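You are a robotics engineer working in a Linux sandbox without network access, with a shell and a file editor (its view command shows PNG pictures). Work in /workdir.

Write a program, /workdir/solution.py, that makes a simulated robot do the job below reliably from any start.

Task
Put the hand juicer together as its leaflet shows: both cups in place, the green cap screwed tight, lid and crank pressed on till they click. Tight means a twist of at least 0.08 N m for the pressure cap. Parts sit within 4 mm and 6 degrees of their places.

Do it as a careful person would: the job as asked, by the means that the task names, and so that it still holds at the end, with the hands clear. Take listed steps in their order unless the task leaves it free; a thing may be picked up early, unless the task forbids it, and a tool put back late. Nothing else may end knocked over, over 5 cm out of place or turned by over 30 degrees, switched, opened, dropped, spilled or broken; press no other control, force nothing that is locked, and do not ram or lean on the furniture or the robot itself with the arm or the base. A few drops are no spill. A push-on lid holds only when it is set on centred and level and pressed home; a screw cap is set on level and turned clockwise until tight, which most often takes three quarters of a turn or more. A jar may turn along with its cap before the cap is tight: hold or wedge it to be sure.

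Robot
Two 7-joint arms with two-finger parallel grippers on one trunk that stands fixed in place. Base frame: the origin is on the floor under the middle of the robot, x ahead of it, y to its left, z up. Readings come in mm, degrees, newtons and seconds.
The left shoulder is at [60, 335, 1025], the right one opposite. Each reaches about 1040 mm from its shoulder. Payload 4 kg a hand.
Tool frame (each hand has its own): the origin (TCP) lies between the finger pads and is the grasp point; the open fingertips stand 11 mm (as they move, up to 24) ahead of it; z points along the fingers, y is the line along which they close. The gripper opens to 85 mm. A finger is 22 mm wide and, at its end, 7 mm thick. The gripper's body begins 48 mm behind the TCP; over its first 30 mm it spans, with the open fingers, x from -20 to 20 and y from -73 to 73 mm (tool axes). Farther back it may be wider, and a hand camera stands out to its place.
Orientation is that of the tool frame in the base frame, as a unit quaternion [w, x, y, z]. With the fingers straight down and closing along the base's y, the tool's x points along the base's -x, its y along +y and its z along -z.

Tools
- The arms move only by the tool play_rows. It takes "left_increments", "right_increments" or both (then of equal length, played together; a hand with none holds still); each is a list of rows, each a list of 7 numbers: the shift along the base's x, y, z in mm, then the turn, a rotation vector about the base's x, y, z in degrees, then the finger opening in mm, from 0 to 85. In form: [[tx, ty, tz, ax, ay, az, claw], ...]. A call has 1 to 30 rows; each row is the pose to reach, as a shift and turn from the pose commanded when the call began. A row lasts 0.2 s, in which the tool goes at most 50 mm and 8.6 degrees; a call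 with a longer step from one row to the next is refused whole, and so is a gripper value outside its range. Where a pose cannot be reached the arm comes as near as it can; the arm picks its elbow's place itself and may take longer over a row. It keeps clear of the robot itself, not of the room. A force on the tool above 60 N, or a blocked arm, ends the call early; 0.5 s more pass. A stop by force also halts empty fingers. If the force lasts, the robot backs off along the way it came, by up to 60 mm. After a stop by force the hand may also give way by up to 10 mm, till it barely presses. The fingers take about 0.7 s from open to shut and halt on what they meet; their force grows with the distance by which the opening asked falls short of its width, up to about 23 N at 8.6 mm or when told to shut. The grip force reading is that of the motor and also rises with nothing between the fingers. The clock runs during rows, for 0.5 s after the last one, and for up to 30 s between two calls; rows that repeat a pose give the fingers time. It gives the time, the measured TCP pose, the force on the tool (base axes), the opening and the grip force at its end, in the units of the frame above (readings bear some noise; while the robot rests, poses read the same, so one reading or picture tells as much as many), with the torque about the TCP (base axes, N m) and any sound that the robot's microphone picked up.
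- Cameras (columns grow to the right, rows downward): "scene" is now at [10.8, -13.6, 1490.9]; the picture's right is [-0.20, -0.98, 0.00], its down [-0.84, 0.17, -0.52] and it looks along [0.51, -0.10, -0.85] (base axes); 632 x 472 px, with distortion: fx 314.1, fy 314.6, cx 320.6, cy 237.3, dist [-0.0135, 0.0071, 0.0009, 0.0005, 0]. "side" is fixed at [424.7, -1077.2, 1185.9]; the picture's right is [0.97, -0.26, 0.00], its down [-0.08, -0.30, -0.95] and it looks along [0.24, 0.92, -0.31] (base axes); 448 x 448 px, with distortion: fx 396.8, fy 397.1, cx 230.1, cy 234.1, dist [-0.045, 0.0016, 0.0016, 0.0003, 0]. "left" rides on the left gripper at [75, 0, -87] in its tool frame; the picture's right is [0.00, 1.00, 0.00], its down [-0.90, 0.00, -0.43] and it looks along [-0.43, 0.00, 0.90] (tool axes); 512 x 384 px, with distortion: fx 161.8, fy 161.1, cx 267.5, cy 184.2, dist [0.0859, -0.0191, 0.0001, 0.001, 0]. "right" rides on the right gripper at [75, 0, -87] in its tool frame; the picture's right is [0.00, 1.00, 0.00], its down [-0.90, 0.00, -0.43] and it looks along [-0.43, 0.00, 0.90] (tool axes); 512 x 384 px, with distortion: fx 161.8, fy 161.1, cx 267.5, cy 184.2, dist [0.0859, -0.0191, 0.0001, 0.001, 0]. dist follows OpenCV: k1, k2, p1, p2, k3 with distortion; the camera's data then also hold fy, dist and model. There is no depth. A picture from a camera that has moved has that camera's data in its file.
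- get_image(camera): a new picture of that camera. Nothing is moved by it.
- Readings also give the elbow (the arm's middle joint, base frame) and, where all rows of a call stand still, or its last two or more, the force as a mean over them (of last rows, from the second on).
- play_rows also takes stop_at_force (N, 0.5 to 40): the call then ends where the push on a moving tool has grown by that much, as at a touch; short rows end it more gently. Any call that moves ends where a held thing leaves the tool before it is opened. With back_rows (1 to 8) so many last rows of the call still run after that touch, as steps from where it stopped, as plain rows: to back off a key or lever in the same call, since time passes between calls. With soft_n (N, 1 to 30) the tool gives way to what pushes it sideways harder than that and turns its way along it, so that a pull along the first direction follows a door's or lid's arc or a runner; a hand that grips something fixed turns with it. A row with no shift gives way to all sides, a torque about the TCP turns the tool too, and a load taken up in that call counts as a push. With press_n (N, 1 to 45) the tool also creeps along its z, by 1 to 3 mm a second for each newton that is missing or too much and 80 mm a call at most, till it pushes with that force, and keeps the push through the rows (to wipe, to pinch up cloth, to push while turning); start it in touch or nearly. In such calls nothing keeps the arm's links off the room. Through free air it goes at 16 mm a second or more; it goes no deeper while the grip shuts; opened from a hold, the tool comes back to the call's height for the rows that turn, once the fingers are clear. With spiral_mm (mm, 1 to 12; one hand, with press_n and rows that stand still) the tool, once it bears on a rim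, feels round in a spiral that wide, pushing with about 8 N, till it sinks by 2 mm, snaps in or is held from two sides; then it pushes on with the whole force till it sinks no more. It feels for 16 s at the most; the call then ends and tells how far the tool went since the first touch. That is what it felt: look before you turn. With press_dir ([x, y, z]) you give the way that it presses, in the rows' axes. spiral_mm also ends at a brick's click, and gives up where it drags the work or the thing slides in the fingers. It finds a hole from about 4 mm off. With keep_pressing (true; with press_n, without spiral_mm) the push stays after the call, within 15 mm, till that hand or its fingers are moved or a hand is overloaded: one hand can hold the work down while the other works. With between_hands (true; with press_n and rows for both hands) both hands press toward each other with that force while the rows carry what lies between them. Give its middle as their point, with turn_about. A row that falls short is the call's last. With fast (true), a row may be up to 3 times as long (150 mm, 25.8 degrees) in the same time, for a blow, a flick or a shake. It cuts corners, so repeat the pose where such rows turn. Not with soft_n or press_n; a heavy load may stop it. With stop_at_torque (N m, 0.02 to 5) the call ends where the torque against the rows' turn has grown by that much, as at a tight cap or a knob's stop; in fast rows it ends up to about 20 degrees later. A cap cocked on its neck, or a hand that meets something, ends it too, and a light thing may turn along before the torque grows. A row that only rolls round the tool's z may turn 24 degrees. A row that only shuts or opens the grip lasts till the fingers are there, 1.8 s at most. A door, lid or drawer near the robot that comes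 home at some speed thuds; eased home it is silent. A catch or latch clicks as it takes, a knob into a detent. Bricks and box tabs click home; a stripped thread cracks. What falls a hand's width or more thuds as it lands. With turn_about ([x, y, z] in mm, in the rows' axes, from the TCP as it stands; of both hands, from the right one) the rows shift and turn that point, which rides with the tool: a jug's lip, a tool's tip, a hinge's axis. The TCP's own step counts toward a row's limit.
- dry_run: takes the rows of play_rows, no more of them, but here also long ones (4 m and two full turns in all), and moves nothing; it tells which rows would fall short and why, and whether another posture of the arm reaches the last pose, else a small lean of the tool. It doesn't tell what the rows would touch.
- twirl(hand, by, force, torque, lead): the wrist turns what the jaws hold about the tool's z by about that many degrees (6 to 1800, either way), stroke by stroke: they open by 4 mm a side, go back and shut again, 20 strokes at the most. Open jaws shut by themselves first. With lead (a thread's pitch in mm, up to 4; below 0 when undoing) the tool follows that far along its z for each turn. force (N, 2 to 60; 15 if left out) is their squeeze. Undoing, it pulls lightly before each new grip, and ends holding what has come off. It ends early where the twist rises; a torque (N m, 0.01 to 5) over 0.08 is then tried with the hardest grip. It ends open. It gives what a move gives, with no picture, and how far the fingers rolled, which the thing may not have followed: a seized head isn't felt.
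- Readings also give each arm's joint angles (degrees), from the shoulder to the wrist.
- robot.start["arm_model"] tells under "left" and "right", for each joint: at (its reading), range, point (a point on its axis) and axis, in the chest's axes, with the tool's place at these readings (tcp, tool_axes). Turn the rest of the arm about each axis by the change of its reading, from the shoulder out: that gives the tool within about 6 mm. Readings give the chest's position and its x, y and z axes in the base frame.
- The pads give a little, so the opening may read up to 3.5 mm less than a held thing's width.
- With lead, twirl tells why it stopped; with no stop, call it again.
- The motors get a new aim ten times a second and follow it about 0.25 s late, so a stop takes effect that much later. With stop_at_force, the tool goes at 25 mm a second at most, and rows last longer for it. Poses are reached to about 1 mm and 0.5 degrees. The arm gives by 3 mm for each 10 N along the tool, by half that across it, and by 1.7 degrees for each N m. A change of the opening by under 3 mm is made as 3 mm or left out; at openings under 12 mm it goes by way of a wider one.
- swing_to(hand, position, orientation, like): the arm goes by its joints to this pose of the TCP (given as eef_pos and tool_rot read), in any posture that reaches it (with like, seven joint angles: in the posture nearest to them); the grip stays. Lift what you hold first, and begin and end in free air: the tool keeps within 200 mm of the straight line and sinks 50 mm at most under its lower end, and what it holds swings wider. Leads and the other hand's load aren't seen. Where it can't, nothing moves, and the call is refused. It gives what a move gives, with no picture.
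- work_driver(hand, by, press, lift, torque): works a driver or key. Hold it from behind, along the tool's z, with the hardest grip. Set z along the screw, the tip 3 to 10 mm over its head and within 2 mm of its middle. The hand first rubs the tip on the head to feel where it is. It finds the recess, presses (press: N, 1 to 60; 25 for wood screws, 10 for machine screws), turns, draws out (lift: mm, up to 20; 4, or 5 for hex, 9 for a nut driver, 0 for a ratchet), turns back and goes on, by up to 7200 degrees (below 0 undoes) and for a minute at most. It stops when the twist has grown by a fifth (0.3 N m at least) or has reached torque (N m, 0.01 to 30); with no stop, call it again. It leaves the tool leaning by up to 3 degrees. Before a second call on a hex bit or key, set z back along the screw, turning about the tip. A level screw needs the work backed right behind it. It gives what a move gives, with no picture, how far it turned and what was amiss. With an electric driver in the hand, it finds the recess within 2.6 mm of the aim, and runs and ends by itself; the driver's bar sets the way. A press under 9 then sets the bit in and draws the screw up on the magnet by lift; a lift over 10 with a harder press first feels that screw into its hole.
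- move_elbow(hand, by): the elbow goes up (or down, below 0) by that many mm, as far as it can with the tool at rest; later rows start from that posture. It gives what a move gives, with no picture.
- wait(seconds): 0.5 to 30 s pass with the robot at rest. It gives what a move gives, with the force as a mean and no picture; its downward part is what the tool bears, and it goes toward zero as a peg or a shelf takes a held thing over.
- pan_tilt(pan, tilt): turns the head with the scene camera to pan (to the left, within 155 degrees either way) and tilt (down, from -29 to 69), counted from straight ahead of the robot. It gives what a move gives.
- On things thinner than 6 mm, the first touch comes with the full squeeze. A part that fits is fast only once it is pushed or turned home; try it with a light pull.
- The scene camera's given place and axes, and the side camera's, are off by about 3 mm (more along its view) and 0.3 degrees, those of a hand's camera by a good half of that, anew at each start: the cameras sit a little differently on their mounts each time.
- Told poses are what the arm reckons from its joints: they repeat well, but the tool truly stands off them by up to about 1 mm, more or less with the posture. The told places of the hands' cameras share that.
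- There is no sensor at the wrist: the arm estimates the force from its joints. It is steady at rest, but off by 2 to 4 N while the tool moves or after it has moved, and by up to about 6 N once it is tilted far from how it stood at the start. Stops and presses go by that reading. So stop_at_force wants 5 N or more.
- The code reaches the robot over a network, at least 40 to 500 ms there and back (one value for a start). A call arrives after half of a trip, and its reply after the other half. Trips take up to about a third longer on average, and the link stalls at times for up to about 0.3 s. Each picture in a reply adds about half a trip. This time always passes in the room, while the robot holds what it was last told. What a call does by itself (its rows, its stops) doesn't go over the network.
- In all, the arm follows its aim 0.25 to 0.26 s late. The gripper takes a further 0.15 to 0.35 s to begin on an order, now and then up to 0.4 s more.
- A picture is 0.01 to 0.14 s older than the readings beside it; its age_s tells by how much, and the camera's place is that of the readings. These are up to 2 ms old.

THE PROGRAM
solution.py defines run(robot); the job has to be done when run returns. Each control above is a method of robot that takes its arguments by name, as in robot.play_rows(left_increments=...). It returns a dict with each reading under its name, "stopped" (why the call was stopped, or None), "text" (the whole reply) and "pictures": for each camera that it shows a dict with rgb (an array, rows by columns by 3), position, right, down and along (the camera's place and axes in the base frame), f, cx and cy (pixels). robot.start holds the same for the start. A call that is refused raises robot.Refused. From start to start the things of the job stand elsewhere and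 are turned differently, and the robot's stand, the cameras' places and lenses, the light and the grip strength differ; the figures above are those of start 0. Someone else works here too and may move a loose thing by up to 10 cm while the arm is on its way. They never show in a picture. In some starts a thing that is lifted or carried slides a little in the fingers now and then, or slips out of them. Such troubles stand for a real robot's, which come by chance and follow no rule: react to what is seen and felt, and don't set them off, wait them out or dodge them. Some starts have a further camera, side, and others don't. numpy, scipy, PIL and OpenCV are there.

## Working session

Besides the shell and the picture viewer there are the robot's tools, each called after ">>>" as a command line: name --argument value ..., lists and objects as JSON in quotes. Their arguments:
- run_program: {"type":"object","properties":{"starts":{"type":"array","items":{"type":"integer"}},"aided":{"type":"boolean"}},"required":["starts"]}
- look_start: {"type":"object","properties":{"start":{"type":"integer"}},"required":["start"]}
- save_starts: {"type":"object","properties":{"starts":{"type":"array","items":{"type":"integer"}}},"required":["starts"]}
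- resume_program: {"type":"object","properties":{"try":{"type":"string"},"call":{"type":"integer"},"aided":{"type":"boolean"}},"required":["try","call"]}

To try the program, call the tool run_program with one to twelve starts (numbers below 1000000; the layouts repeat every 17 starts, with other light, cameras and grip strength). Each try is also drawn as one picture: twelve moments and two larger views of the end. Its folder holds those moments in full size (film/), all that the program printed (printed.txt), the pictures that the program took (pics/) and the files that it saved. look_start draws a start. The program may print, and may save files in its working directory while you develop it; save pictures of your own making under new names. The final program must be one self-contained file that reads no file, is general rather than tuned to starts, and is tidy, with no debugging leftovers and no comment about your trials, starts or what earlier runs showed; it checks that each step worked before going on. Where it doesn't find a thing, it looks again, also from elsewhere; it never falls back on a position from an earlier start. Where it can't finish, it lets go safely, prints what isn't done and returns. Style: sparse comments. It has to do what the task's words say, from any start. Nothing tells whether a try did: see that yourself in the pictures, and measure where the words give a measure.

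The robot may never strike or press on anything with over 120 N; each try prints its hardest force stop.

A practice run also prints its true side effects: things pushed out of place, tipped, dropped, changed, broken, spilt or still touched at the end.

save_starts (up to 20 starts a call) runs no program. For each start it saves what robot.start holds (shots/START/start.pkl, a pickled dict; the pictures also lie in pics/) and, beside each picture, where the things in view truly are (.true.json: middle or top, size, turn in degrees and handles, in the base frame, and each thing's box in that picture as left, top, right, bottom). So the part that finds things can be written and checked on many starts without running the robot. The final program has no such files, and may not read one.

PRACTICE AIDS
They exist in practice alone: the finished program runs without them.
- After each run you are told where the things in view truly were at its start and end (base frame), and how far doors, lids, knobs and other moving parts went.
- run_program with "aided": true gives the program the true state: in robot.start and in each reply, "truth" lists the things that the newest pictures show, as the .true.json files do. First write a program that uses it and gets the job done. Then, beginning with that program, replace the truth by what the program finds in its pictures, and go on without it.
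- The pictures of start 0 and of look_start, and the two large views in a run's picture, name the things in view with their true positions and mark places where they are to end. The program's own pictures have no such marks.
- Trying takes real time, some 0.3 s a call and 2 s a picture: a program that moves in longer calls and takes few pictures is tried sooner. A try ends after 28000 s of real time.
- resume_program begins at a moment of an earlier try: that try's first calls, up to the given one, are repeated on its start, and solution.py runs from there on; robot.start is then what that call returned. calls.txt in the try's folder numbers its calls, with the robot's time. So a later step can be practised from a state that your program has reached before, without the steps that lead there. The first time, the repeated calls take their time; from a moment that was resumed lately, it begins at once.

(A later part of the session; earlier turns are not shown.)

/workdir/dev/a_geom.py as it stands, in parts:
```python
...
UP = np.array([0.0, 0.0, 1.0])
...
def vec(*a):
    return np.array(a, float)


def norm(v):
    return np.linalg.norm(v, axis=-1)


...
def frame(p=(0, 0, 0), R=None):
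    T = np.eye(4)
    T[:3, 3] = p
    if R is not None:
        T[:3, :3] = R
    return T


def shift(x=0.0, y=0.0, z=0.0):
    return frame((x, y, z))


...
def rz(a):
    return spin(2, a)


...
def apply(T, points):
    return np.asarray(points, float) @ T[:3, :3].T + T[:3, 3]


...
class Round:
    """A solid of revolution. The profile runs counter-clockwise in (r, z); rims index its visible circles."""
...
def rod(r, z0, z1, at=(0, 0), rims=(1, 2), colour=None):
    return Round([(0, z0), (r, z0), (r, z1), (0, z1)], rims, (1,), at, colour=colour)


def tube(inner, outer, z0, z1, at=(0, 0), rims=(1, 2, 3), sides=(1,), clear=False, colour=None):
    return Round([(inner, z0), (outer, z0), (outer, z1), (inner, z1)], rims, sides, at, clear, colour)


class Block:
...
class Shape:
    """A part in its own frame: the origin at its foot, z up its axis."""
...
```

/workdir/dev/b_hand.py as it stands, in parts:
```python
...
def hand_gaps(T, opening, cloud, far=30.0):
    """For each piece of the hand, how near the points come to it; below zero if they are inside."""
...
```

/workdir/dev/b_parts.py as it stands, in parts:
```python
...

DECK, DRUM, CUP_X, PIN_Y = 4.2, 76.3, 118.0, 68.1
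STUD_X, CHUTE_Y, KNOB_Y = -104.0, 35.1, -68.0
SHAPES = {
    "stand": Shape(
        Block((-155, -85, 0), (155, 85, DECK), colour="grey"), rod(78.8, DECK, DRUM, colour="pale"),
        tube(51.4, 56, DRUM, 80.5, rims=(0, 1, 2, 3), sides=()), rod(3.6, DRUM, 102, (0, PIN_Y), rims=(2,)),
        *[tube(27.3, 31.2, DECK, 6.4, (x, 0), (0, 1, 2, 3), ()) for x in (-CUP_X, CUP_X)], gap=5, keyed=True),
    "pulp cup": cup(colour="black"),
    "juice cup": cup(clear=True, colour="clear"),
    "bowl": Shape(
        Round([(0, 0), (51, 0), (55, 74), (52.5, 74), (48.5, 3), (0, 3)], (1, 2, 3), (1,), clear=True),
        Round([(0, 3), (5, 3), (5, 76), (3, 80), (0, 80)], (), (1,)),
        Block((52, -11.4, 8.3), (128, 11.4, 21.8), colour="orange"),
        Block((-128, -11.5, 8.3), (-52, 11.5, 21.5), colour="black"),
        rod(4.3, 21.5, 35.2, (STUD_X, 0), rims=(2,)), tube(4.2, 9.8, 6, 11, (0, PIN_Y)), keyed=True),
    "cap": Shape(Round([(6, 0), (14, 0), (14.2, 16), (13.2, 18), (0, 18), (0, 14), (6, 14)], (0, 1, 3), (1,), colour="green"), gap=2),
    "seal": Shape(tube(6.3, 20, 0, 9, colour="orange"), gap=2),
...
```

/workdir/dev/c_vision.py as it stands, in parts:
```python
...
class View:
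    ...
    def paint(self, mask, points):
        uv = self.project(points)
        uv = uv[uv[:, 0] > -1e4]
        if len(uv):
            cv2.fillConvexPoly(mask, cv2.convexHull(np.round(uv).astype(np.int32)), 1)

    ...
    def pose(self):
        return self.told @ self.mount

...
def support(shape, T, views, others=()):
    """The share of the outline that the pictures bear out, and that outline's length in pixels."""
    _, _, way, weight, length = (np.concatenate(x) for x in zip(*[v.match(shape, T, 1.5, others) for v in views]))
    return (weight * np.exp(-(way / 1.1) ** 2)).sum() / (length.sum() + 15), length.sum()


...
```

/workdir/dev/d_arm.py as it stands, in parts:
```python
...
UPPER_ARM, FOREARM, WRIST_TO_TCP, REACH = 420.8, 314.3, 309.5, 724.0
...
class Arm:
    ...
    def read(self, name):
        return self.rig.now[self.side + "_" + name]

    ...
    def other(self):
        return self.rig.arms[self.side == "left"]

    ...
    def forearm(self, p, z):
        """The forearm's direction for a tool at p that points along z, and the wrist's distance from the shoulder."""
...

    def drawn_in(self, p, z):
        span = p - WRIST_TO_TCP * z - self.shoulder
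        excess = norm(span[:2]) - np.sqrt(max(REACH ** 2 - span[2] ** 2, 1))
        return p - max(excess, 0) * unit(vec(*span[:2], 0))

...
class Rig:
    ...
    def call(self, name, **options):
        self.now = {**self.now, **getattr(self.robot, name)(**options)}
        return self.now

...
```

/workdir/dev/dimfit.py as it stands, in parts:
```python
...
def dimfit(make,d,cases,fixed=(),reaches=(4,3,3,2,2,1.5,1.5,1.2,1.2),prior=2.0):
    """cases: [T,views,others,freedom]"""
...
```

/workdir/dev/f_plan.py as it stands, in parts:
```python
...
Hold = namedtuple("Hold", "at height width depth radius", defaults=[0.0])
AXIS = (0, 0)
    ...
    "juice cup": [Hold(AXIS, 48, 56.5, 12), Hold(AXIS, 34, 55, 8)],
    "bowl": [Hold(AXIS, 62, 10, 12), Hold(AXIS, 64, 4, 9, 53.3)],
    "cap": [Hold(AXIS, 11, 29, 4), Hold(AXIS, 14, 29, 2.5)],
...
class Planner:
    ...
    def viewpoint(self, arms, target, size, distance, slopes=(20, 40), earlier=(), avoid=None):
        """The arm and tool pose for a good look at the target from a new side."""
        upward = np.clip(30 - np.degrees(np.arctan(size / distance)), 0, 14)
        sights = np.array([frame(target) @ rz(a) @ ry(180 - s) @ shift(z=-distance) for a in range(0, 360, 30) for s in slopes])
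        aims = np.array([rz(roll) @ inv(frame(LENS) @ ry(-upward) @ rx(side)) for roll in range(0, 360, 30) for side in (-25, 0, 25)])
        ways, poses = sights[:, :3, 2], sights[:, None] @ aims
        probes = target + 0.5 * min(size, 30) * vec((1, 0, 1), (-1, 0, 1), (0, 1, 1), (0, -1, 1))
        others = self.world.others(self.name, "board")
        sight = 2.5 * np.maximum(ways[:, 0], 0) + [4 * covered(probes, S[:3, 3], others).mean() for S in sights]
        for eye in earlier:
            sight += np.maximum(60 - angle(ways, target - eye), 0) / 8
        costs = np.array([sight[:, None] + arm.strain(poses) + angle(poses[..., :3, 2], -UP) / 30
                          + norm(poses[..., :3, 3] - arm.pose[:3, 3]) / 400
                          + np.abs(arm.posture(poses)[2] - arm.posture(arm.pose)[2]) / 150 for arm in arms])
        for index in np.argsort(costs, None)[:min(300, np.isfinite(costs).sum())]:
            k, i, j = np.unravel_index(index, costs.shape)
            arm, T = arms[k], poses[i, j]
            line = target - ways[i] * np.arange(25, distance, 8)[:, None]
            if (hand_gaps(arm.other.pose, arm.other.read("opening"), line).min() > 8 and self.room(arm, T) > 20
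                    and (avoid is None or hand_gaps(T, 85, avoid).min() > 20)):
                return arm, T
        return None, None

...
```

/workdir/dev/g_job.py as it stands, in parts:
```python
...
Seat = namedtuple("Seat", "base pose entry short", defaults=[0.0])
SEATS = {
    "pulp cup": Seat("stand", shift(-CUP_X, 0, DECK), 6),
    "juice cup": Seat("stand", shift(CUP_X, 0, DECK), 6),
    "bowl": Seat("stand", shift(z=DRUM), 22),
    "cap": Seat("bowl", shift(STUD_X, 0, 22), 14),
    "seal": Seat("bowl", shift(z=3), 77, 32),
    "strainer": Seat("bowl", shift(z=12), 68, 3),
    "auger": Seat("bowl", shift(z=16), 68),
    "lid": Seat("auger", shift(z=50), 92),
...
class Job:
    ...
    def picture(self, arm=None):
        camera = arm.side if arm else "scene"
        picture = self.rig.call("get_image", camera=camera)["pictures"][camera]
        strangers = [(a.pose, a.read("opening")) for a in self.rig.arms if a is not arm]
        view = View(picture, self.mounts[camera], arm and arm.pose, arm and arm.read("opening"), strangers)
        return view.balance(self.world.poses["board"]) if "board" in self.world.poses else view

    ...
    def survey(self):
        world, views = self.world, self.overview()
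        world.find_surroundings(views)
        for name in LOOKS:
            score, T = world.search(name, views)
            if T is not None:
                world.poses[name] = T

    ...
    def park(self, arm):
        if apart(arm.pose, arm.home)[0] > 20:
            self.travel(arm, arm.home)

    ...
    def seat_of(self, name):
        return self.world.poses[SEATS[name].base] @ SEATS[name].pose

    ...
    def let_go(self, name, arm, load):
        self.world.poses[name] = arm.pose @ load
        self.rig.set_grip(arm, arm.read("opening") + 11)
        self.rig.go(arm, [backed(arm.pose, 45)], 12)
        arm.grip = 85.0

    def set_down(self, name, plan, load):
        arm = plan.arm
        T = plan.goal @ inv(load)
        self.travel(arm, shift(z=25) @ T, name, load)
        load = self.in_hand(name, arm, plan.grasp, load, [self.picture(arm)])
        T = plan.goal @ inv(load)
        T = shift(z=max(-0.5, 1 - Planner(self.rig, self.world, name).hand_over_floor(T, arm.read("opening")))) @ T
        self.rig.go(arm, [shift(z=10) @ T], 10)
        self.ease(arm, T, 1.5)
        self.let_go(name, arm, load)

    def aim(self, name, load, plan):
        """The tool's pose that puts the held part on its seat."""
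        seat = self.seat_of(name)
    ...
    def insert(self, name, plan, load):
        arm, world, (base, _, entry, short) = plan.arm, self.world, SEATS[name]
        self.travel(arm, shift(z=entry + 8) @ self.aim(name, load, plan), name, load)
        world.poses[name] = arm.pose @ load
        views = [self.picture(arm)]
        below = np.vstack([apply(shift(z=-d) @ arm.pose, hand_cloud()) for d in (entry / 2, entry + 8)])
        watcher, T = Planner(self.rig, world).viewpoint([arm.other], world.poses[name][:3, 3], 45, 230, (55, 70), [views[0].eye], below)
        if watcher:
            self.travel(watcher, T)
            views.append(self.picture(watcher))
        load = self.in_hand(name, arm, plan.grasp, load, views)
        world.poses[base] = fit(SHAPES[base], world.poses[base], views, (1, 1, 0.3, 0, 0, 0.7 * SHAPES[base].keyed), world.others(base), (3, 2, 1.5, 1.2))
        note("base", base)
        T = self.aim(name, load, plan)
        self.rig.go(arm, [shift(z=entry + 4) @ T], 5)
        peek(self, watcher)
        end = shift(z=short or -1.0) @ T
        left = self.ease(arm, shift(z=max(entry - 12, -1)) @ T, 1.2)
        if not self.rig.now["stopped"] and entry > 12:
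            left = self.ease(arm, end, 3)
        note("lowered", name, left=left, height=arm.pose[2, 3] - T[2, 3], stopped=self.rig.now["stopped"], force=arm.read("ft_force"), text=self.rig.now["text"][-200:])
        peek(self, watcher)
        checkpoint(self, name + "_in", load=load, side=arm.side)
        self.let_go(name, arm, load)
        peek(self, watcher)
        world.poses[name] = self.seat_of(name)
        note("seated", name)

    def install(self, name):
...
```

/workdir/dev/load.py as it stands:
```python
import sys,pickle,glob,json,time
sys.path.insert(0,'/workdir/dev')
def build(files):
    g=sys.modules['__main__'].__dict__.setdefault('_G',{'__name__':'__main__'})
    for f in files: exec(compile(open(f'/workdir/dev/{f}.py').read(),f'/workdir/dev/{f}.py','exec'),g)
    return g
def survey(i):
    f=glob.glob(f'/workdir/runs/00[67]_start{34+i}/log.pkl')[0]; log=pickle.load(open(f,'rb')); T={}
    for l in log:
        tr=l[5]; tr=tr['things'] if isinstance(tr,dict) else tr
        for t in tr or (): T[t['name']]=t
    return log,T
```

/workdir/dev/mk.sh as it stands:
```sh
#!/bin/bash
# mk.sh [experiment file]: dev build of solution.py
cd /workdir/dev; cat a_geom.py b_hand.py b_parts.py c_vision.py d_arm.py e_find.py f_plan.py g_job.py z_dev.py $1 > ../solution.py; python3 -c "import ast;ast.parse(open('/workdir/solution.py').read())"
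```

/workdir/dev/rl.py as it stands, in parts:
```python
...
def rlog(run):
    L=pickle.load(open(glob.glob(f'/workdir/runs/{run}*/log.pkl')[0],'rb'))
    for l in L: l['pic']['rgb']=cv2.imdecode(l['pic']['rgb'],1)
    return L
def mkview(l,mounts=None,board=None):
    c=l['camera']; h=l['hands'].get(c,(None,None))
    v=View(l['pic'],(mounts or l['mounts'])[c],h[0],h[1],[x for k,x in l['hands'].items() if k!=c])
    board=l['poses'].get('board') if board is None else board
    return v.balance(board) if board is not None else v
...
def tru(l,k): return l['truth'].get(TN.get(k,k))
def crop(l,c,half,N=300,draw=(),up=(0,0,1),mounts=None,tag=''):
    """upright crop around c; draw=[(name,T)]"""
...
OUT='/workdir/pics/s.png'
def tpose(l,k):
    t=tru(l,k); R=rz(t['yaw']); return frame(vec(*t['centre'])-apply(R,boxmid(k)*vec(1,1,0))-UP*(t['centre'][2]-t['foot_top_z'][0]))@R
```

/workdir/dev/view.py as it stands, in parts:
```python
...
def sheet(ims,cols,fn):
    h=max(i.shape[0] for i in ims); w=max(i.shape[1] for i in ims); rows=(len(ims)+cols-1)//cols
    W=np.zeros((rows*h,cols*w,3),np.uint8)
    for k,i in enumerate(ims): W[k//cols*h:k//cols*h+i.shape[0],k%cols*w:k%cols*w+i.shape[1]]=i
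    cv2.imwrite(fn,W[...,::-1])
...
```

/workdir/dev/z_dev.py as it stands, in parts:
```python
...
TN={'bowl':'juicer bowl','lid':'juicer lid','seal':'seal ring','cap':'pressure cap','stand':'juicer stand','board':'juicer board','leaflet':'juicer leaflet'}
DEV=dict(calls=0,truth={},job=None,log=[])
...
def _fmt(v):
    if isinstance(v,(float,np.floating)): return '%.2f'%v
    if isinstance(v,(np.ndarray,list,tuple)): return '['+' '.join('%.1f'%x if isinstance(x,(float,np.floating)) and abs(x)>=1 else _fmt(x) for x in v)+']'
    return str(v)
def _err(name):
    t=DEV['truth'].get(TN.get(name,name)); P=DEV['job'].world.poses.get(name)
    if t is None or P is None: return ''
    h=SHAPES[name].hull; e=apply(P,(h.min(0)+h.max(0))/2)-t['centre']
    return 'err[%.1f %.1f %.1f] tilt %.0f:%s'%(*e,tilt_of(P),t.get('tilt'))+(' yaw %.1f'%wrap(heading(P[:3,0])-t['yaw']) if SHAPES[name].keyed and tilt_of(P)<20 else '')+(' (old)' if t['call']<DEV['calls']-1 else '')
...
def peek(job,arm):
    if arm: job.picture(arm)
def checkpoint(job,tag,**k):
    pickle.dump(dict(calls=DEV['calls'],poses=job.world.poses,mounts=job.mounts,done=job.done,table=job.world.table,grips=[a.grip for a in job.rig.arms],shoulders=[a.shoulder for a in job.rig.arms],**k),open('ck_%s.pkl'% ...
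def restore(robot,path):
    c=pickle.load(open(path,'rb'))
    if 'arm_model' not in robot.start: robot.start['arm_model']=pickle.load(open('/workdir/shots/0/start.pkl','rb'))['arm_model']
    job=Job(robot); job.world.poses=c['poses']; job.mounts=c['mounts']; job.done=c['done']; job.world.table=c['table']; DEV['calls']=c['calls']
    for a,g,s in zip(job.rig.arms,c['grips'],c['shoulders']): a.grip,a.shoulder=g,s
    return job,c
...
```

View /workdir/pics/s.png

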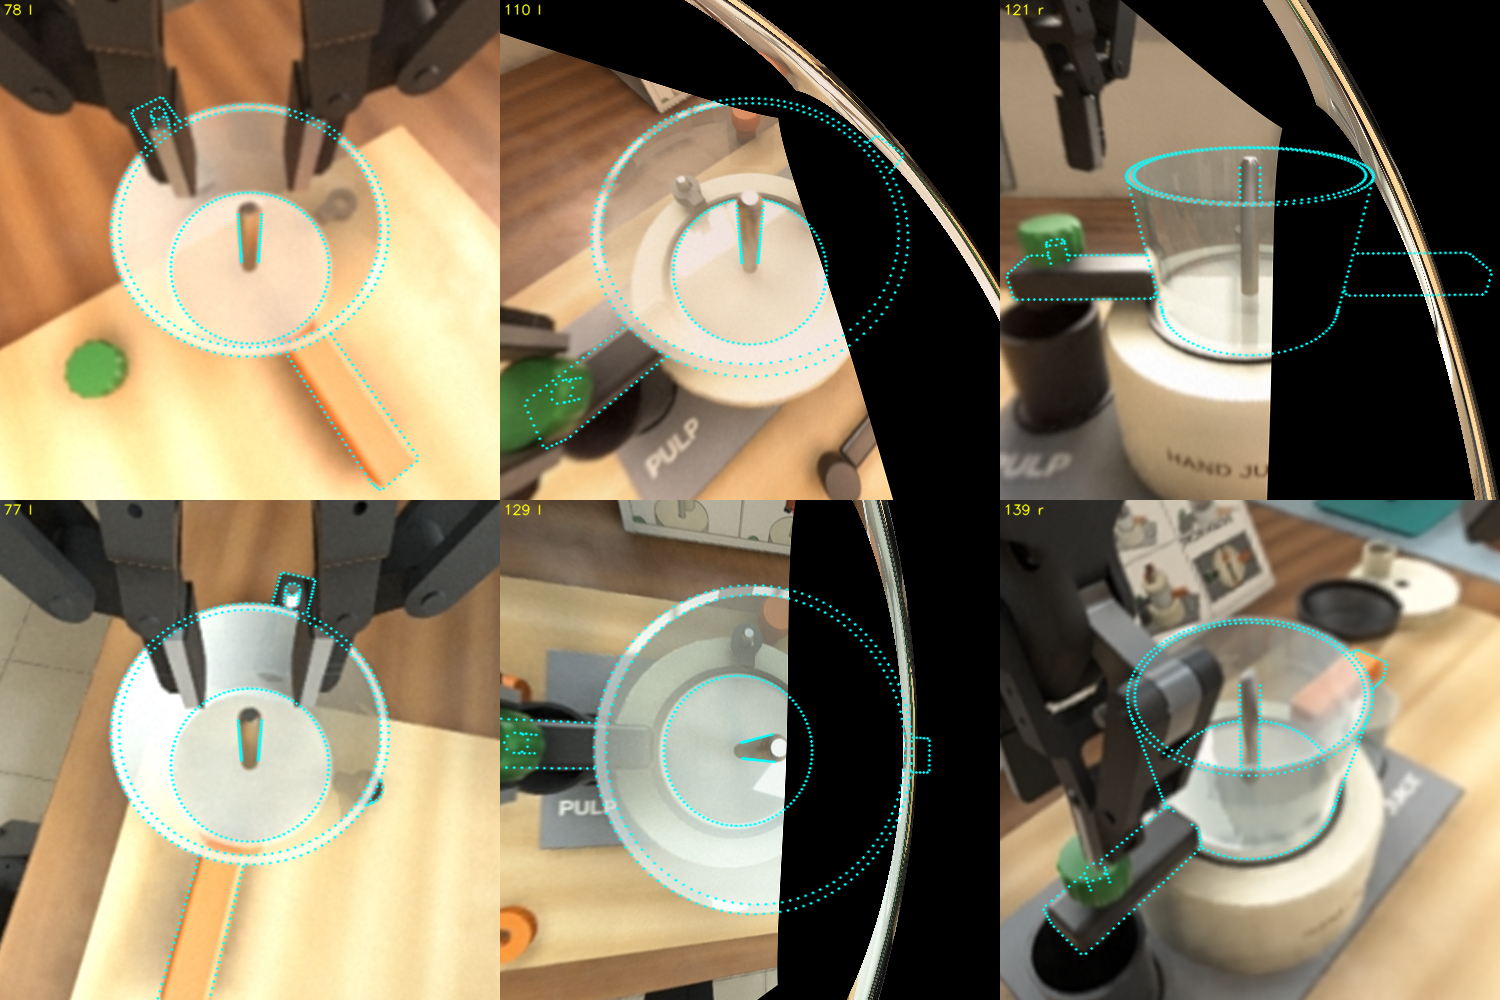

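```bash
cd /workdir/dev; cat > t.py <<'E'
from dimfit import *
def make(d): return Shape(
  Block((-d['mx'],-d['my'],0),(d['mx'],d['my'],d['mh'])),
  Round([(0,d['mh']),(d['Rb'],d['mh']),(d['R'],d['h']),(d['R2'],d['H']),(0,d['H'])],(1,3),(1,2)),
  tube(d['ri'],d['ro'],d['H']-1,d['rh'],rims=(2,3),sides=()),rod(d['pr'],d['H'],d['ph'],(0,d['py']),rims=(2,)),
  *[tube(d['ci'],d['co'],5,d['ch'],(s*d['cx'],0),(2,3),()) for s in(1,-1)],gap=5,keyed=True)
d=dict(mx=155,my=85,mh=5.5,Rb=79,R=79,h=73,R2=74,H=80,ri=51.4,ro=56,rh=80.5,pr=3.6,ph=103,py=68.1,ci=27.3,co=31.2,ch=6.4,cx=118)
cases=[];S=[]
for run in ('012_start60','012_start19','012_start43'):
    L=rlog(run); M=L[-1]['mounts']
    ls=[l for l in L[1:] if tru(l,'bowl')['foot_top_z'][0]==752 and norm(vec(*l['pic']['position'])-tru(l,'stand')['centre'])<480]
    print(run,[l['call'] for l in ls])
    V=[]
    for l in ls:
        v=mkview(l,M); hid=np.zeros(v.free.shape,np.uint8)
        for n in ('pulp cup','juice cup'):
            t=tru(l,n); v.paint(hid,apply(frame(vec(*t['centre'])-UP*32),SHAPES[n].hull))
        v.free[hid>0]=0; V.append(v)
    cases.append([tpose(ls[0],'stand'),V,[],(2,2,.1,0,0,1)]); S.append(ls)
d,sh=dimfit(make,d,cases,fixed=('H',))
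for c in cases: print(support(SHAPES['stand'],c[0],c[1]))
SHAPES['b2']=sh
ims=[]
for c,ls in zip(cases,S):
    for l in sorted(ls,key=lambda l:norm(vec(*l['pic']['position'])-c[0][:3,3]-UP*40))[0:4:3]: ims.append(crop(l,apply(c[0],(0,0,40)),150,500,[('b2',c[0])]))
sheet(ims[:6],3,OUT)
E
python3 t.py
```

```text
012_start60 [5, 6, 8, 9, 11, 12, 14, 15, 17, 18, 20, 21, 24, 26, 29, 34, 36, 38, 40, 42, 45, 48, 50, 53, 58, 60, 63, 65, 67, 70, 73, 78]
012_start19 [5, 6, 8, 9, 11, 12, 14, 15, 17, 18, 20, 21, 24, 26, 29, 34, 36, 38, 40, 42, 45, 48, 50, 53, 58, 60, 62, 64, 66, 69, 72, 77]
012_start43 [5, 6, 8, 9, 11, 12, 14, 15, 17, 18, 20, 21, 24, 26, 29, 34, 36, 38, 40, 42, 45]
{'mx': 155.5, 'my': 85.2, 'mh': 4.0, 'Rb': 79.2, 'R': 78.9, 'h': 73.2, 'R2': 76.3, 'H': 80.0, 'ri': 51.2, 'ro': 56.0, 'rh': 80.1, 'pr': 3.9, 'ph': 102.1, 'py': 68.1, 'ci': 27.1, 'co': 31.6, 'ch': 6.4, 'cx': 117.9}
  sup 0.68 [-0.4 -0.5 -0.1] [0.  0.  0.3]
  sup 0.66 [ 0.2 -0.2 -0.6] [ 0.   0.  -0.2]
  sup 0.72 [ 0.5  0.2 -0. ] [0.  0.  0.3]
(np.float64(0.6320207968108543), np.float64(18771.623936725773))
(np.float64(0.5855789801179739), np.float64(20292.84786112119))
(np.float64(0.6728371039657008), np.float64(12969.846496391503))
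```

View /workdir/pics/s.png

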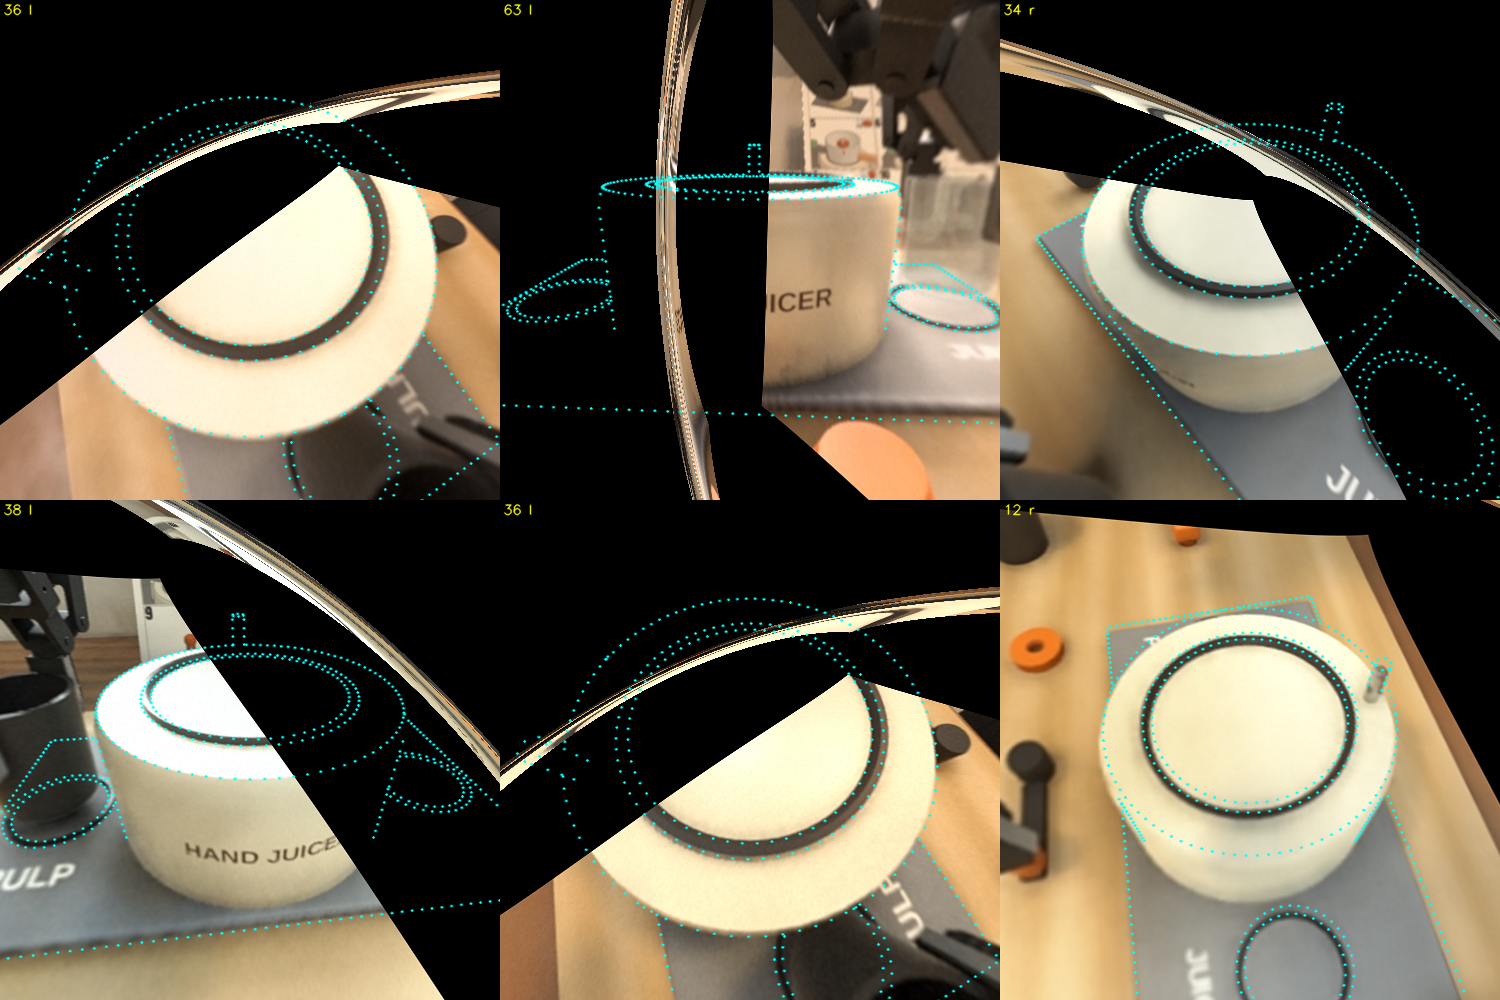

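```bash
cd /workdir/dev; python3 - <<'E'
s=open('t.py').read()
s=s.replace("Round([(0,d['mh']),(d['Rb'],d['mh']),(d['R'],d['h']),(d['R2'],d['H']),(0,d['H'])],(1,3),(1,2)),","Round([(0,d['hb']),(d['Rb'],d['hb']),(d['R'],d['h']),(56,d['H']),(0,d['H'])],(1,2),(1,)),")
s=s.replace("h=73,R2=74,H=80","h=76,hb=6,H=79").replace("tube(d['ri'],d['ro'],d['H']-1,d['rh'],rims=(2,3),sides=())","tube(d['ri'],d['ro'],78,d['rh'],rims=(2,3),sides=())").replace("mh=5.5","mh=4")
open('t.py','w').write(s)
E
python3 t.py | tail -7
```

```text
{'mx': 155.5, 'my': 85.3, 'mh': 3.6, 'Rb': 79.3, 'R': 76.6, 'h': 79.4, 'hb': 6.6, 'H': 79.0, 'ri': 51.2, 'ro': 56.0, 'rh': 79.8, 'pr': 3.9, 'ph': 101.9, 'py': 68.2, 'ci': 27.1, 'co': 31.6, 'ch': 6.1, 'cx': 117.8}
  sup 0.67 [-0.4 -0.4  0.2] [0.  0.  0.4]
  sup 0.64 [ 0.1 -0.3 -0.4] [ 0.   0.  -0.2]
  sup 0.71 [0.5 0.2 0.2] [0.  0.  0.3]
(np.float64(0.6218634869816188), np.float64(18724.322838432076))
(np.float64(0.5779765617386309), np.float64(20216.830464203547))
(np.float64(0.6714035502679523), np.float64(12965.793784542759))
```

```bash
cd /workdir/dev; python3 - <<'E'
s=open('b_parts.py').read()
a=s.index('DECK, DRUM'); b=s.index('    "pulp cup": cup')
s=s[:a]+'''DECK, DRUM, CUP_X, PIN_Y = 6.0, 80.0, 118.0, 68.1
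STUD_X, CHUTE_Y, KNOB_Y = -104.0, 35.1, -68.0

SHAPES = {
    "stand": Shape(
        Block((-155.3, -85.2, 0), (155.3, 85.2, 4), colour="grey"),
        Round([(0, DECK), (79.2, DECK), (78.9, 73.2), (76.3, DRUM), (0, DRUM)], (1, 3), (1, 2), colour="pale"),
        tube(51.2, 56, 79, 80.1, rims=(2, 3), sides=()), rod(3.9, DRUM, 102, (0, PIN_Y), rims=(2,)),
        *[tube(27.1, 31.6, 5, 6.2, (x, 0), (2, 3), ()) for x in (-CUP_X, CUP_X)], gap=5, keyed=True),
'''+s[b:]
a=s.index('    "bowl": Shape('); b=s.index('    "cap": Shape(')
s=s[:a]+'''    "bowl": Shape(
        Round([(0, 0), (49.4, 0), (58.3, 74.2), (55, 74.2), (47, 8.5), (0, 8.5)], (1, 2, 3, 4), (1,)),
        Round([(0, 8), (5, 8), (5, 76), (3, 80), (0, 80)], (), (1,)),
        Block((52, -11.6, 7.5), (127, 11.6, 22), colour="orange"),
        Block((-126.5, -11.6, 7.5), (-52, 11.6, 22), colour="black"),
        rod(4.4, 22, 35.2, (STUD_X, 0), rims=(2,)), tube(4.4, 9.3, 6.4, 14.6, (0, PIN_Y)), keyed=True),
'''+s[b:]
s=s.replace("Hold(AXIS, 64, 4, 9, 53.3)","Hold(AXIS, 64, 4, 9, 55.5)")
open('b_parts.py','w').write(s)
s=open('f_plan.py').read()
s=s.replace("Hold(AXIS, 64, 4, 9, 53.3)","Hold(AXIS, 64, 4, 9, 55.5)")
s=s.replace('''            if (hand_gaps(arm.other.pose, arm.other.read("opening"), line).min() > 8 and''','''            if (arm.distance(T) > 150 and hand_gaps(arm.other.pose, arm.other.read("opening"), line).min() > 8 and''')
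open('f_plan.py','w').write(s)
s=open('d_arm.py').read()
s=s.replace('''    def drawn_in(self''','''    def limb(self, T):
        """Points along the middle of hand, wrist and forearm."""
        p, z, t = T[:3, 3], T[:3, 2], np.linspace(0, 1, 8)[:, None]
        return np.vstack([p - z * (110 + t * (WRIST_TO_TCP - 110)), p - z * WRIST_TO_TCP - t * FOREARM * self.forearm(p, z)[0]])

    def distance(self, T):
        return norm(self.limb(T)[:, None] - self.other.limb(self.other.pose)).min()

    def drawn_in(self''')
open('d_arm.py','w').write(s)
s=open('g_job.py').read()
s=s.replace('''shift(STUD_X, 0, 22), 14)''','''shift(STUD_X, 0, 29), 8)''').replace('Seat("bowl", shift(z=3), 77, 32)','Seat("bowl", shift(z=8), 72, 30)').replace('Seat("bowl", shift(z=12), 68, 3)','Seat("bowl", shift(z=17), 64, 0)').replace('Seat("bowl", shift(z=16), 68)','Seat("bowl", shift(z=21), 60)').replace('shift(z=DRUM), 22)','shift(z=DRUM), 20)')
s=s.replace('''        self.let_go(name, arm, load)
        peek(self, watcher)
        world.poses[name] = self.seat_of(name)
''','''        if name=="cap": return
        self.let_go(name, arm, load)
        peek(self, watcher)
        world.poses[name] = self.seat_of(name)
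        self.park(arm.other)
''').replace("end = shift(z=short or -1.0) @ T","end = shift(z=short or -1.0+(name=='cap')) @ T").replace("max(entry - 12, -1)","max(entry - 12, 0)").replace(", text=self.rig.now[\"text\"][-200:]","").replace("stopped=self.rig.now[\"stopped\"],","")
open('g_job.py','w').write(s)
s=open('z_dev.py').read()
s=s.replace("[:140]","[:90]")
open('z_dev.py','w').write(s)
E
cat > x1.py <<'E'
def experiment(robot):
    job=Job(robot); job.survey()
    for name in ('pulp cup','juice cup','bowl','cap'):
        checkpoint(job,name); job.install(name)
E
./mk.sh x1.py
```

```text
(no output)
```

>>> run_program --starts '[60]' --aided true

```text
start 60: the program ran to its end; ended at 102 s after 50 calls; force stops 0; side effects: none; picture: runs/013_start60/film.png
truly, at the start (base frame, mm): juicer stand middle [588.0, -52.0, 804.0], turned -90.0 degrees; juice cup middle [485.0, -260.0, 784.0], turned 165.0 degrees; juicer bowl middle [589.0, 324.0, 792.0], turned -89.0 degrees; seal ring middle [447.0, 94.0, 756.0], turned -26.0 degrees; auger middle [505.0, -385.0, 823.0], turned 139.0 degrees; strainer middle [664.0, -272.0, 788.0], turned -90.0 degrees; pulp cup middle [428.0, 230.0, 784.0], turned 58.0 degrees; pusher middle [747.0, -182.0, 761.0], turned 111.0 degrees; juicer lid middle [662.0, -416.0, 779.0], turned 143.0 degrees; crank middle [448.0, -46.0, 773.0], turned 0.0 degrees; pressure cap middle [478.0, 315.0, 761.0], turned 62.0 degrees; juicer board middle [568.0, -52.0, 748.0], turned -90.0 degrees
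truly, at the end (base frame, mm): juicer stand middle [588.0, -52.0, 804.0], turned -90.0 degrees; juice cup middle [485.0, -260.0, 784.0], turned 165.0 degrees; juicer bowl middle [589.0, 324.0, 792.0], turned -89.0 degrees; seal ring middle [447.0, 94.0, 756.0], turned -26.0 degrees; auger middle [505.0, -385.0, 823.0], turned 139.0 degrees; strainer middle [664.0, -272.0, 788.0], turned -90.0 degrees; pulp cup middle [586.0, 68.0, 790.0], turned 133.0 degrees; pusher middle [747.0, -182.0, 761.0], turned 111.0 degrees; juicer lid middle [662.0, -416.0, 779.0], turned 143.0 degrees; crank middle [448.0, -46.0, 773.0], turned 0.0 degrees; pressure cap middle [478.0, 315.0, 761.0], turned 62.0 degrees; juicer board middle [568.0, -52.0, 748.0], turned -90.0 degrees; juicer leaflet middle [960.0, -327.0, 873.0], turned -87.0 degrees
26 59s located pulp cup: score=0.48 err[-0.3 0.9 -0.1] tilt 0:0
26 59s plan pulp cup: arm=left kind=[0 0 0] cost=0.05 final=True opening=78.50 goal=[586.8 66.2 758.0] err[-0.3 0.9 -0.1] tilt 0:0
29 67s pregrasp pulp cup: score=0.36 err[-0.3 1.2 -0.2] tilt 0:0
32 72s gripped pulp cup: width=56.80 expected=56.50 err[-0.3 0.2 -0.2] tilt 0:0
34 74s in hand pulp cup: support=[0.78 340.2] moved=[-0.26 1.3 0.64 -0.21 0.29 0.00] err[-0.3 1.6 -0.8] tilt 0:0
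   [37] right hand out of reach, approached as far as the arm can: row 13 (row 13: the arm would meet the other arm; short by 10.0 mm and 1.0 degrees)
38 85s in hand pulp cup: support=[0.46 412.1] moved=[0.81 -0.41 -0.93 0.33 1.0 -0.01] err[-0.6 -0.2 0.6] tilt 1:0
38 85s base stand:  err[-0.7 0.6 -1.0] tilt 0:0 yaw 0.7
41 89s lowered pulp cup: left=0.75 height=0.30 force=[-0.40 -0.70 0.10] err[0.4 -2.2 14.6] tilt 1:1
46 96s seated pulp cup:  err[-0.1 -1.3 0.0] tilt 0:0
50 102s located juice cup: score=0.20 err[218.1 278.9 -10.5] tilt 97:0
Traceback (most recent call last):
  File "solution.py", line 1418, in run
    try: (globals().get('experiment') or _run)(robot)
         ~~~~~~~~~~~~~~~~~~~~~~~~~~~~~~~~~~~~~^^^^^^^
  File "solution.py", line 1427, in experiment
    checkpoint(job,name); job.install(name)
                          ~~~~~~~~~~~^^^^^^
  File "solution.py", line 1358, in install
    plan, final = self.choose(name)
                  ~~~~~~~~~~~^^^^^^
  File "solution.py", line 1270, in choose
    raise Trouble("there is no way to take the " + name)
<run_path>.Trouble: there is no way to take the juice cup
```

```bash
cd /workdir/dev; cat >> z_dev.py <<'E'
def from_truth(job,name):
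    t=DEV['truth'][TN.get(name,name)]; h=SHAPES[name].hull; m=(h.min(0)+h.max(0))/2; R=rz(t['yaw'])
    job.world.poses[name]=frame(vec(*t['centre'][:2],t['foot_top_z'][0])-apply(R,m*vec(1,1,0)))@R
def tshow(*names):
    print('   ',DEV['calls'],' | '.join('%s %s y%d t%d z%s'%(n,_fmt(t['centre'][:2]),t['yaw'],t['tilt'],t['foot_top_z'][0]) for n in names for t in [DEV['truth'][TN.get(n,n)]]),flush=True)
E
cat > x1.py <<'E'
def experiment(robot):
    job=Job(robot); job.survey()
    for n in SEATS: print(n,_err(n)); from_truth(job,n)
    for name in ('pulp cup','juice cup','bowl','cap'):
        checkpoint(job,name); job.install(name)
E
./mk.sh x1.py
```

```text
(no output)
```

>>> run_program --starts '[60]' --aided true

```text
start 60: the program ran to its end; ended at 207 s after 118 calls; force stops 0; side effects: ju nut is still touched; picture: runs/014_start60/film.png
truly, at the start (base frame, mm): juicer stand middle [588.0, -52.0, 804.0], turned -90.0 degrees; juice cup middle [485.0, -260.0, 784.0], turned 165.0 degrees; juicer bowl middle [589.0, 324.0, 792.0], turned -89.0 degrees; seal ring middle [447.0, 94.0, 756.0], turned -26.0 degrees; auger middle [505.0, -385.0, 823.0], turned 139.0 degrees; strainer middle [664.0, -272.0, 788.0], turned -90.0 degrees; pulp cup middle [428.0, 230.0, 784.0], turned 58.0 degrees; pusher middle [747.0, -182.0, 761.0], turned 111.0 degrees; juicer lid middle [662.0, -416.0, 779.0], turned 143.0 degrees; crank middle [448.0, -46.0, 773.0], turned 0.0 degrees; pressure cap middle [478.0, 315.0, 761.0], turned 62.0 degrees; juicer board middle [568.0, -52.0, 748.0], turned -90.0 degrees
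truly, at the end (base frame, mm): juicer stand middle [588.0, -52.0, 804.0], turned -90.0 degrees; juice cup middle [587.0, -171.0, 790.0], turned -90.0 degrees; juicer bowl middle [598.0, -53.0, 872.0], turned -90.0 degrees; seal ring middle [447.0, 94.0, 756.0], turned -26.0 degrees; auger middle [505.0, -385.0, 823.0], turned 139.0 degrees; strainer middle [664.0, -272.0, 788.0], turned -90.0 degrees; pulp cup middle [586.0, 68.0, 790.0], turned 134.0 degrees; pusher middle [747.0, -182.0, 761.0], turned 111.0 degrees; juicer lid middle [662.0, -416.0, 779.0], turned 143.0 degrees; crank middle [448.0, -46.0, 773.0], turned 0.0 degrees; pressure cap middle [587.0, 51.0, 872.0], turned 77.0 degrees; juicer board middle [568.0, -52.0, 748.0], turned -90.0 degrees

38 85s base stand:  err[-0.8 1.1 -0.9] tilt 0:0 yaw 0.8
41 89s lowered pulp cup: left=0.36 height=0.24 force=[-0.50 -0.80 -1.8] err[1.3 -1.7 14.0] tilt 1:1
46 97s seated pulp cup:  err[-0.4 -0.8 0.1] tilt 0:0
51 104s located juice cup: score=0.47 err[-0.5 0.7 -0.5] tilt 0:0
51 104s plan juice cup: arm=right kind=[0 0 0] cost=0.00 final=True opening=78.50 goal=[588.7 -168.9 758.1] err[-0.5 0.7 -0.5] tilt 0:0
54 107s pregrasp juice cup: score=0.48 err[-0.6 0.8 -0.7] tilt 0:0
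57 113s gripped juice cup: width=56.00 expected=56.50 err[-0.6 -0.2 -0.7] tilt 0:0
59 114s in hand juice cup: support=[0.49 415.8] moved=[-0.50 0.10 0.23 0.06 -0.44 0.00] err[-0.5 -0.0 -0.6] tilt 0:0
63 124s in hand juice cup: support=[0.44 557.0] moved=[2.1 -0.30 -0.30 -0.62 1.3 0.01] err[0.1 1.2 -1.0] tilt 1:0
63 124s base stand:  err[-0.7 0.9 -1.6] tilt 0:0 yaw 0.2
66 127s lowered juice cup: left=0.64 height=0.59 force=[0.20 -0.50 1.2] err[0.1 4.2 14.0] tilt 1:1
71 134s seated juice cup:  err[0.7 2.1 -0.6] tilt 0:0
76 142s located bowl: score=0.54 err[-0.7 0.4 0.6] tilt 0:0 yaw 0.3
76 142s plan bowl: arm=left kind=[0 0 0] cost=0.44 final=True opening=32 goal=[587.3 -51.1 831.4] err[-0.7 0.4 0.6] tilt 0:0 yaw 0.3
79 148s pregrasp bowl: score=0.45 err[-0.7 0.9 0.8] tilt 0:0 yaw 0.2
82 153s gripped bowl: width=10.10 expected=10 err[-0.7 -0.1 0.8] tilt 0:0 yaw 0.2
84 154s in hand bowl: support=[0.61 852.9] moved=[-0.95 1.4 0.98 0.26 -0.48 0.21] err[-1.0 1.5 0.2] tilt 0:1 yaw -0.1
88 161s in hand bowl: support=[0.52 1677.6] moved=[0.08 0.04 0.00 0.11 0.26 0.10] err[-1.2 1.5 -0.2] tilt 1:0 yaw 0.1
88 161s base stand:  err[-0.7 1.1 -1.6] tilt 0:0 yaw 0.0
92 167s lowered bowl: left=1.80 height=0.79 force=[0.40 -0.30 0.20] err[-1.2 1.5 26.8] tilt 1:0 yaw 0.1
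97 172s seated bowl:  err[-1.1 1.8 -0.6] tilt 0:0 yaw 0.0
101 179s located cap: score=0.49 err[0.3 1.0 -0.0] tilt 0:0
101 179s plan cap: arm=left kind=[0 0 0] cost=0.06 final=True opening=51 goal=[587.2 53.1 860.4] err[0.3 1.0 -0.0] tilt 0:0
104 185s pregrasp cap: score=0.37 err[-0.1 1.1 -0.1] tilt 0:0
107 190s gripped cap: width=29.70 expected=29 err[-0.1 0.1 -0.1] tilt 0:0
109 192s in hand cap: support=[0.59 122.8] moved=[-1.2 1.0 1.3 -0.08 1.3 0.00] err[-0.3 1.3 -0.8] tilt 1:0
114 203s in hand cap: support=[0.47 172.2] moved=[0.05 -0.06 0.25 -0.06 0.74 0.00] err[-0.8 1.2 -1.4] tilt 1:1
114 203s base bowl:  err[-0.6 1.1 -0.2] tilt 0:0 yaw 0.6
117 207s lowered cap: left=0.67 height=0.62 force=[0.10 -0.60 0.10] err[0.2 2.2 12.6] tilt 1:2
```

```bash
cd /workdir/dev; tail -4 ../runs/014_start60/calls.txt | cut -c1-200; cat > x3.py <<'E'
def experiment(robot):
    job,c=restore(robot,'/workdir/runs/014_start60/ck_cap_in.pkl'); rig=job.rig; arm=rig.arms[c['side']=='right']
    job.picture(arm.other); tshow('cap','bowl')
    for k in range(5):
        r=rig.call('twirl',hand=arm.side,by=180,force=15,torque=0.15,lead=2.0)
        print(r['text'].split('head pan')[1][-400:], r['time'], arm.pose[:3,3].round(1), arm.read('opening'), arm.read('joint angles')[6],arm.read('ft_force'))
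        job.picture(arm.other); tshow('cap','bowl')
E
./mk.sh x3.py
```

```text
115 204.5 s play_rows
116 204.5 s get_image
117 207.3 s play_rows
118 207.4 s get_image
```

>>> resume_program --try "014_start60" --call 118 --aided true

```text
start 60: the program ran to its end; ended at 289 s after 11 calls; force stops 0; side effects: ju nut is still touched; picture: runs/015_start60/film.png
truly, at the start (base frame, mm): juicer stand middle [588.0, -52.0, 804.0], turned -90.0 degrees; juice cup middle [485.0, -260.0, 784.0], turned 165.0 degrees; juicer bowl middle [589.0, 324.0, 792.0], turned -89.0 degrees; seal ring middle [447.0, 94.0, 756.0], turned -26.0 degrees; auger middle [505.0, -385.0, 823.0], turned 139.0 degrees; strainer middle [664.0, -272.0, 788.0], turned -90.0 degrees; pulp cup middle [428.0, 230.0, 784.0], turned 58.0 degrees; pusher middle [747.0, -182.0, 761.0], turned 111.0 degrees; juicer lid middle [662.0, -416.0, 779.0], turned 143.0 degrees; crank middle [448.0, -46.0, 773.0], turned 0.0 degrees; pressure cap middle [478.0, 315.0, 761.0], turned 62.0 degrees; juicer board middle [568.0, -52.0, 748.0], turned -90.0 degrees
truly, at the end (base frame, mm): juicer stand middle [588.0, -52.0, 804.0], turned -90.0 degrees; juice cup middle [587.0, -171.0, 790.0], turned -90.0 degrees; juicer bowl middle [597.0, -47.0, 876.0], turned -93.0 degrees; seal ring middle [447.0, 94.0, 756.0], turned -26.0 degrees; auger middle [505.0, -385.0, 823.0], turned 139.0 degrees; strainer middle [664.0, -272.0, 788.0], turned -90.0 degrees; pulp cup middle [586.0, 68.0, 790.0], turned 134.0 degrees; pusher middle [747.0, -182.0, 761.0], turned 111.0 degrees; juicer lid middle [662.0, -416.0, 779.0], turned 143.0 degrees; crank middle [448.0, -46.0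, 773.0], turned 0.0 degrees; pressure cap middle [593.0, 57.0, 862.0], turned 159.0 degrees; juicer board middle [568.0, -52.0, 748.0], turned -90.0 degrees
    119 cap [587.0 51.0] y77 t2 z862.0 | bowl [598.0 -53.0] y-90 t0 z832.0
, tilt: [-0.1, 50.0]
fingers rolled: 180.0
strokes: 3 226.2 [587.4  50.1 894. ] 44.8 75.5 [0.4, -1.7, -1.9]
    121 cap [588.0 52.0] y-103 t0 z861.0 | bowl [598.0 -52.0] y-90 t0 z832.0
, tilt: [-0.1, 50.0]
fingers rolled: 180.0
strokes: 3 245.8 [589.5  51.6 894.4] 44.5 76.5 [-0.6, -0.9, -2.5]
    123 cap [590.0 53.0] y77 t0 z860.0 | bowl [598.0 -51.0] y-91 t0 z832.0
, tilt: [-0.1, 50.0]
fingers rolled: 180.0
strokes: 3 265.1 [590.4  52.7 895.2] 44.0 77.3 [-1.2, 0.0, -1.8]
    125 cap [592.0 54.0] y-102 t0 z859.0 | bowl [597.0 -50.0] y-92 t0 z832.0
   [126] stopped: the grip shut on nothing
, tilt: [-0.1, 50.0]
fingers rolled: 90.0
strokes: 2
stopped: the grip shut on nothing 286.5 [590.5  53.5 896.5] 0.0 -1.8 [-0.8, -1.5, -0.3]
    127 cap [593.0 57.0] y159 t5 z852.0 | bowl [597.0 -47.0] y-93 t5 z824.0
   [128] stopped: the jaws are shut, and hold nothing
, tilt: [-0.1, 50.0]
fingers rolled: 0.0
strokes: 0
stopped: the jaws are shut, and hold nothing 288.6 [590.5  53.5 896.5] 0.0 -1.8 [-0.7, -1.4, -0.2]
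    129 cap [593.0 57.0] y159 t5 z852.0 | bowl [597.0 -47.0] y-93 t5 z824.0
```

```bash
cd /workdir/dev; cat > t.py <<'E'
from rl import *
L=rlog('015_start60')
B=L[-1]['poses']['stand']
sheet([crop(l,apply(B,(-90,0,130)),75,400) for l in L],3,OUT)
E
python3 t.py
```

```text
(no output)
```

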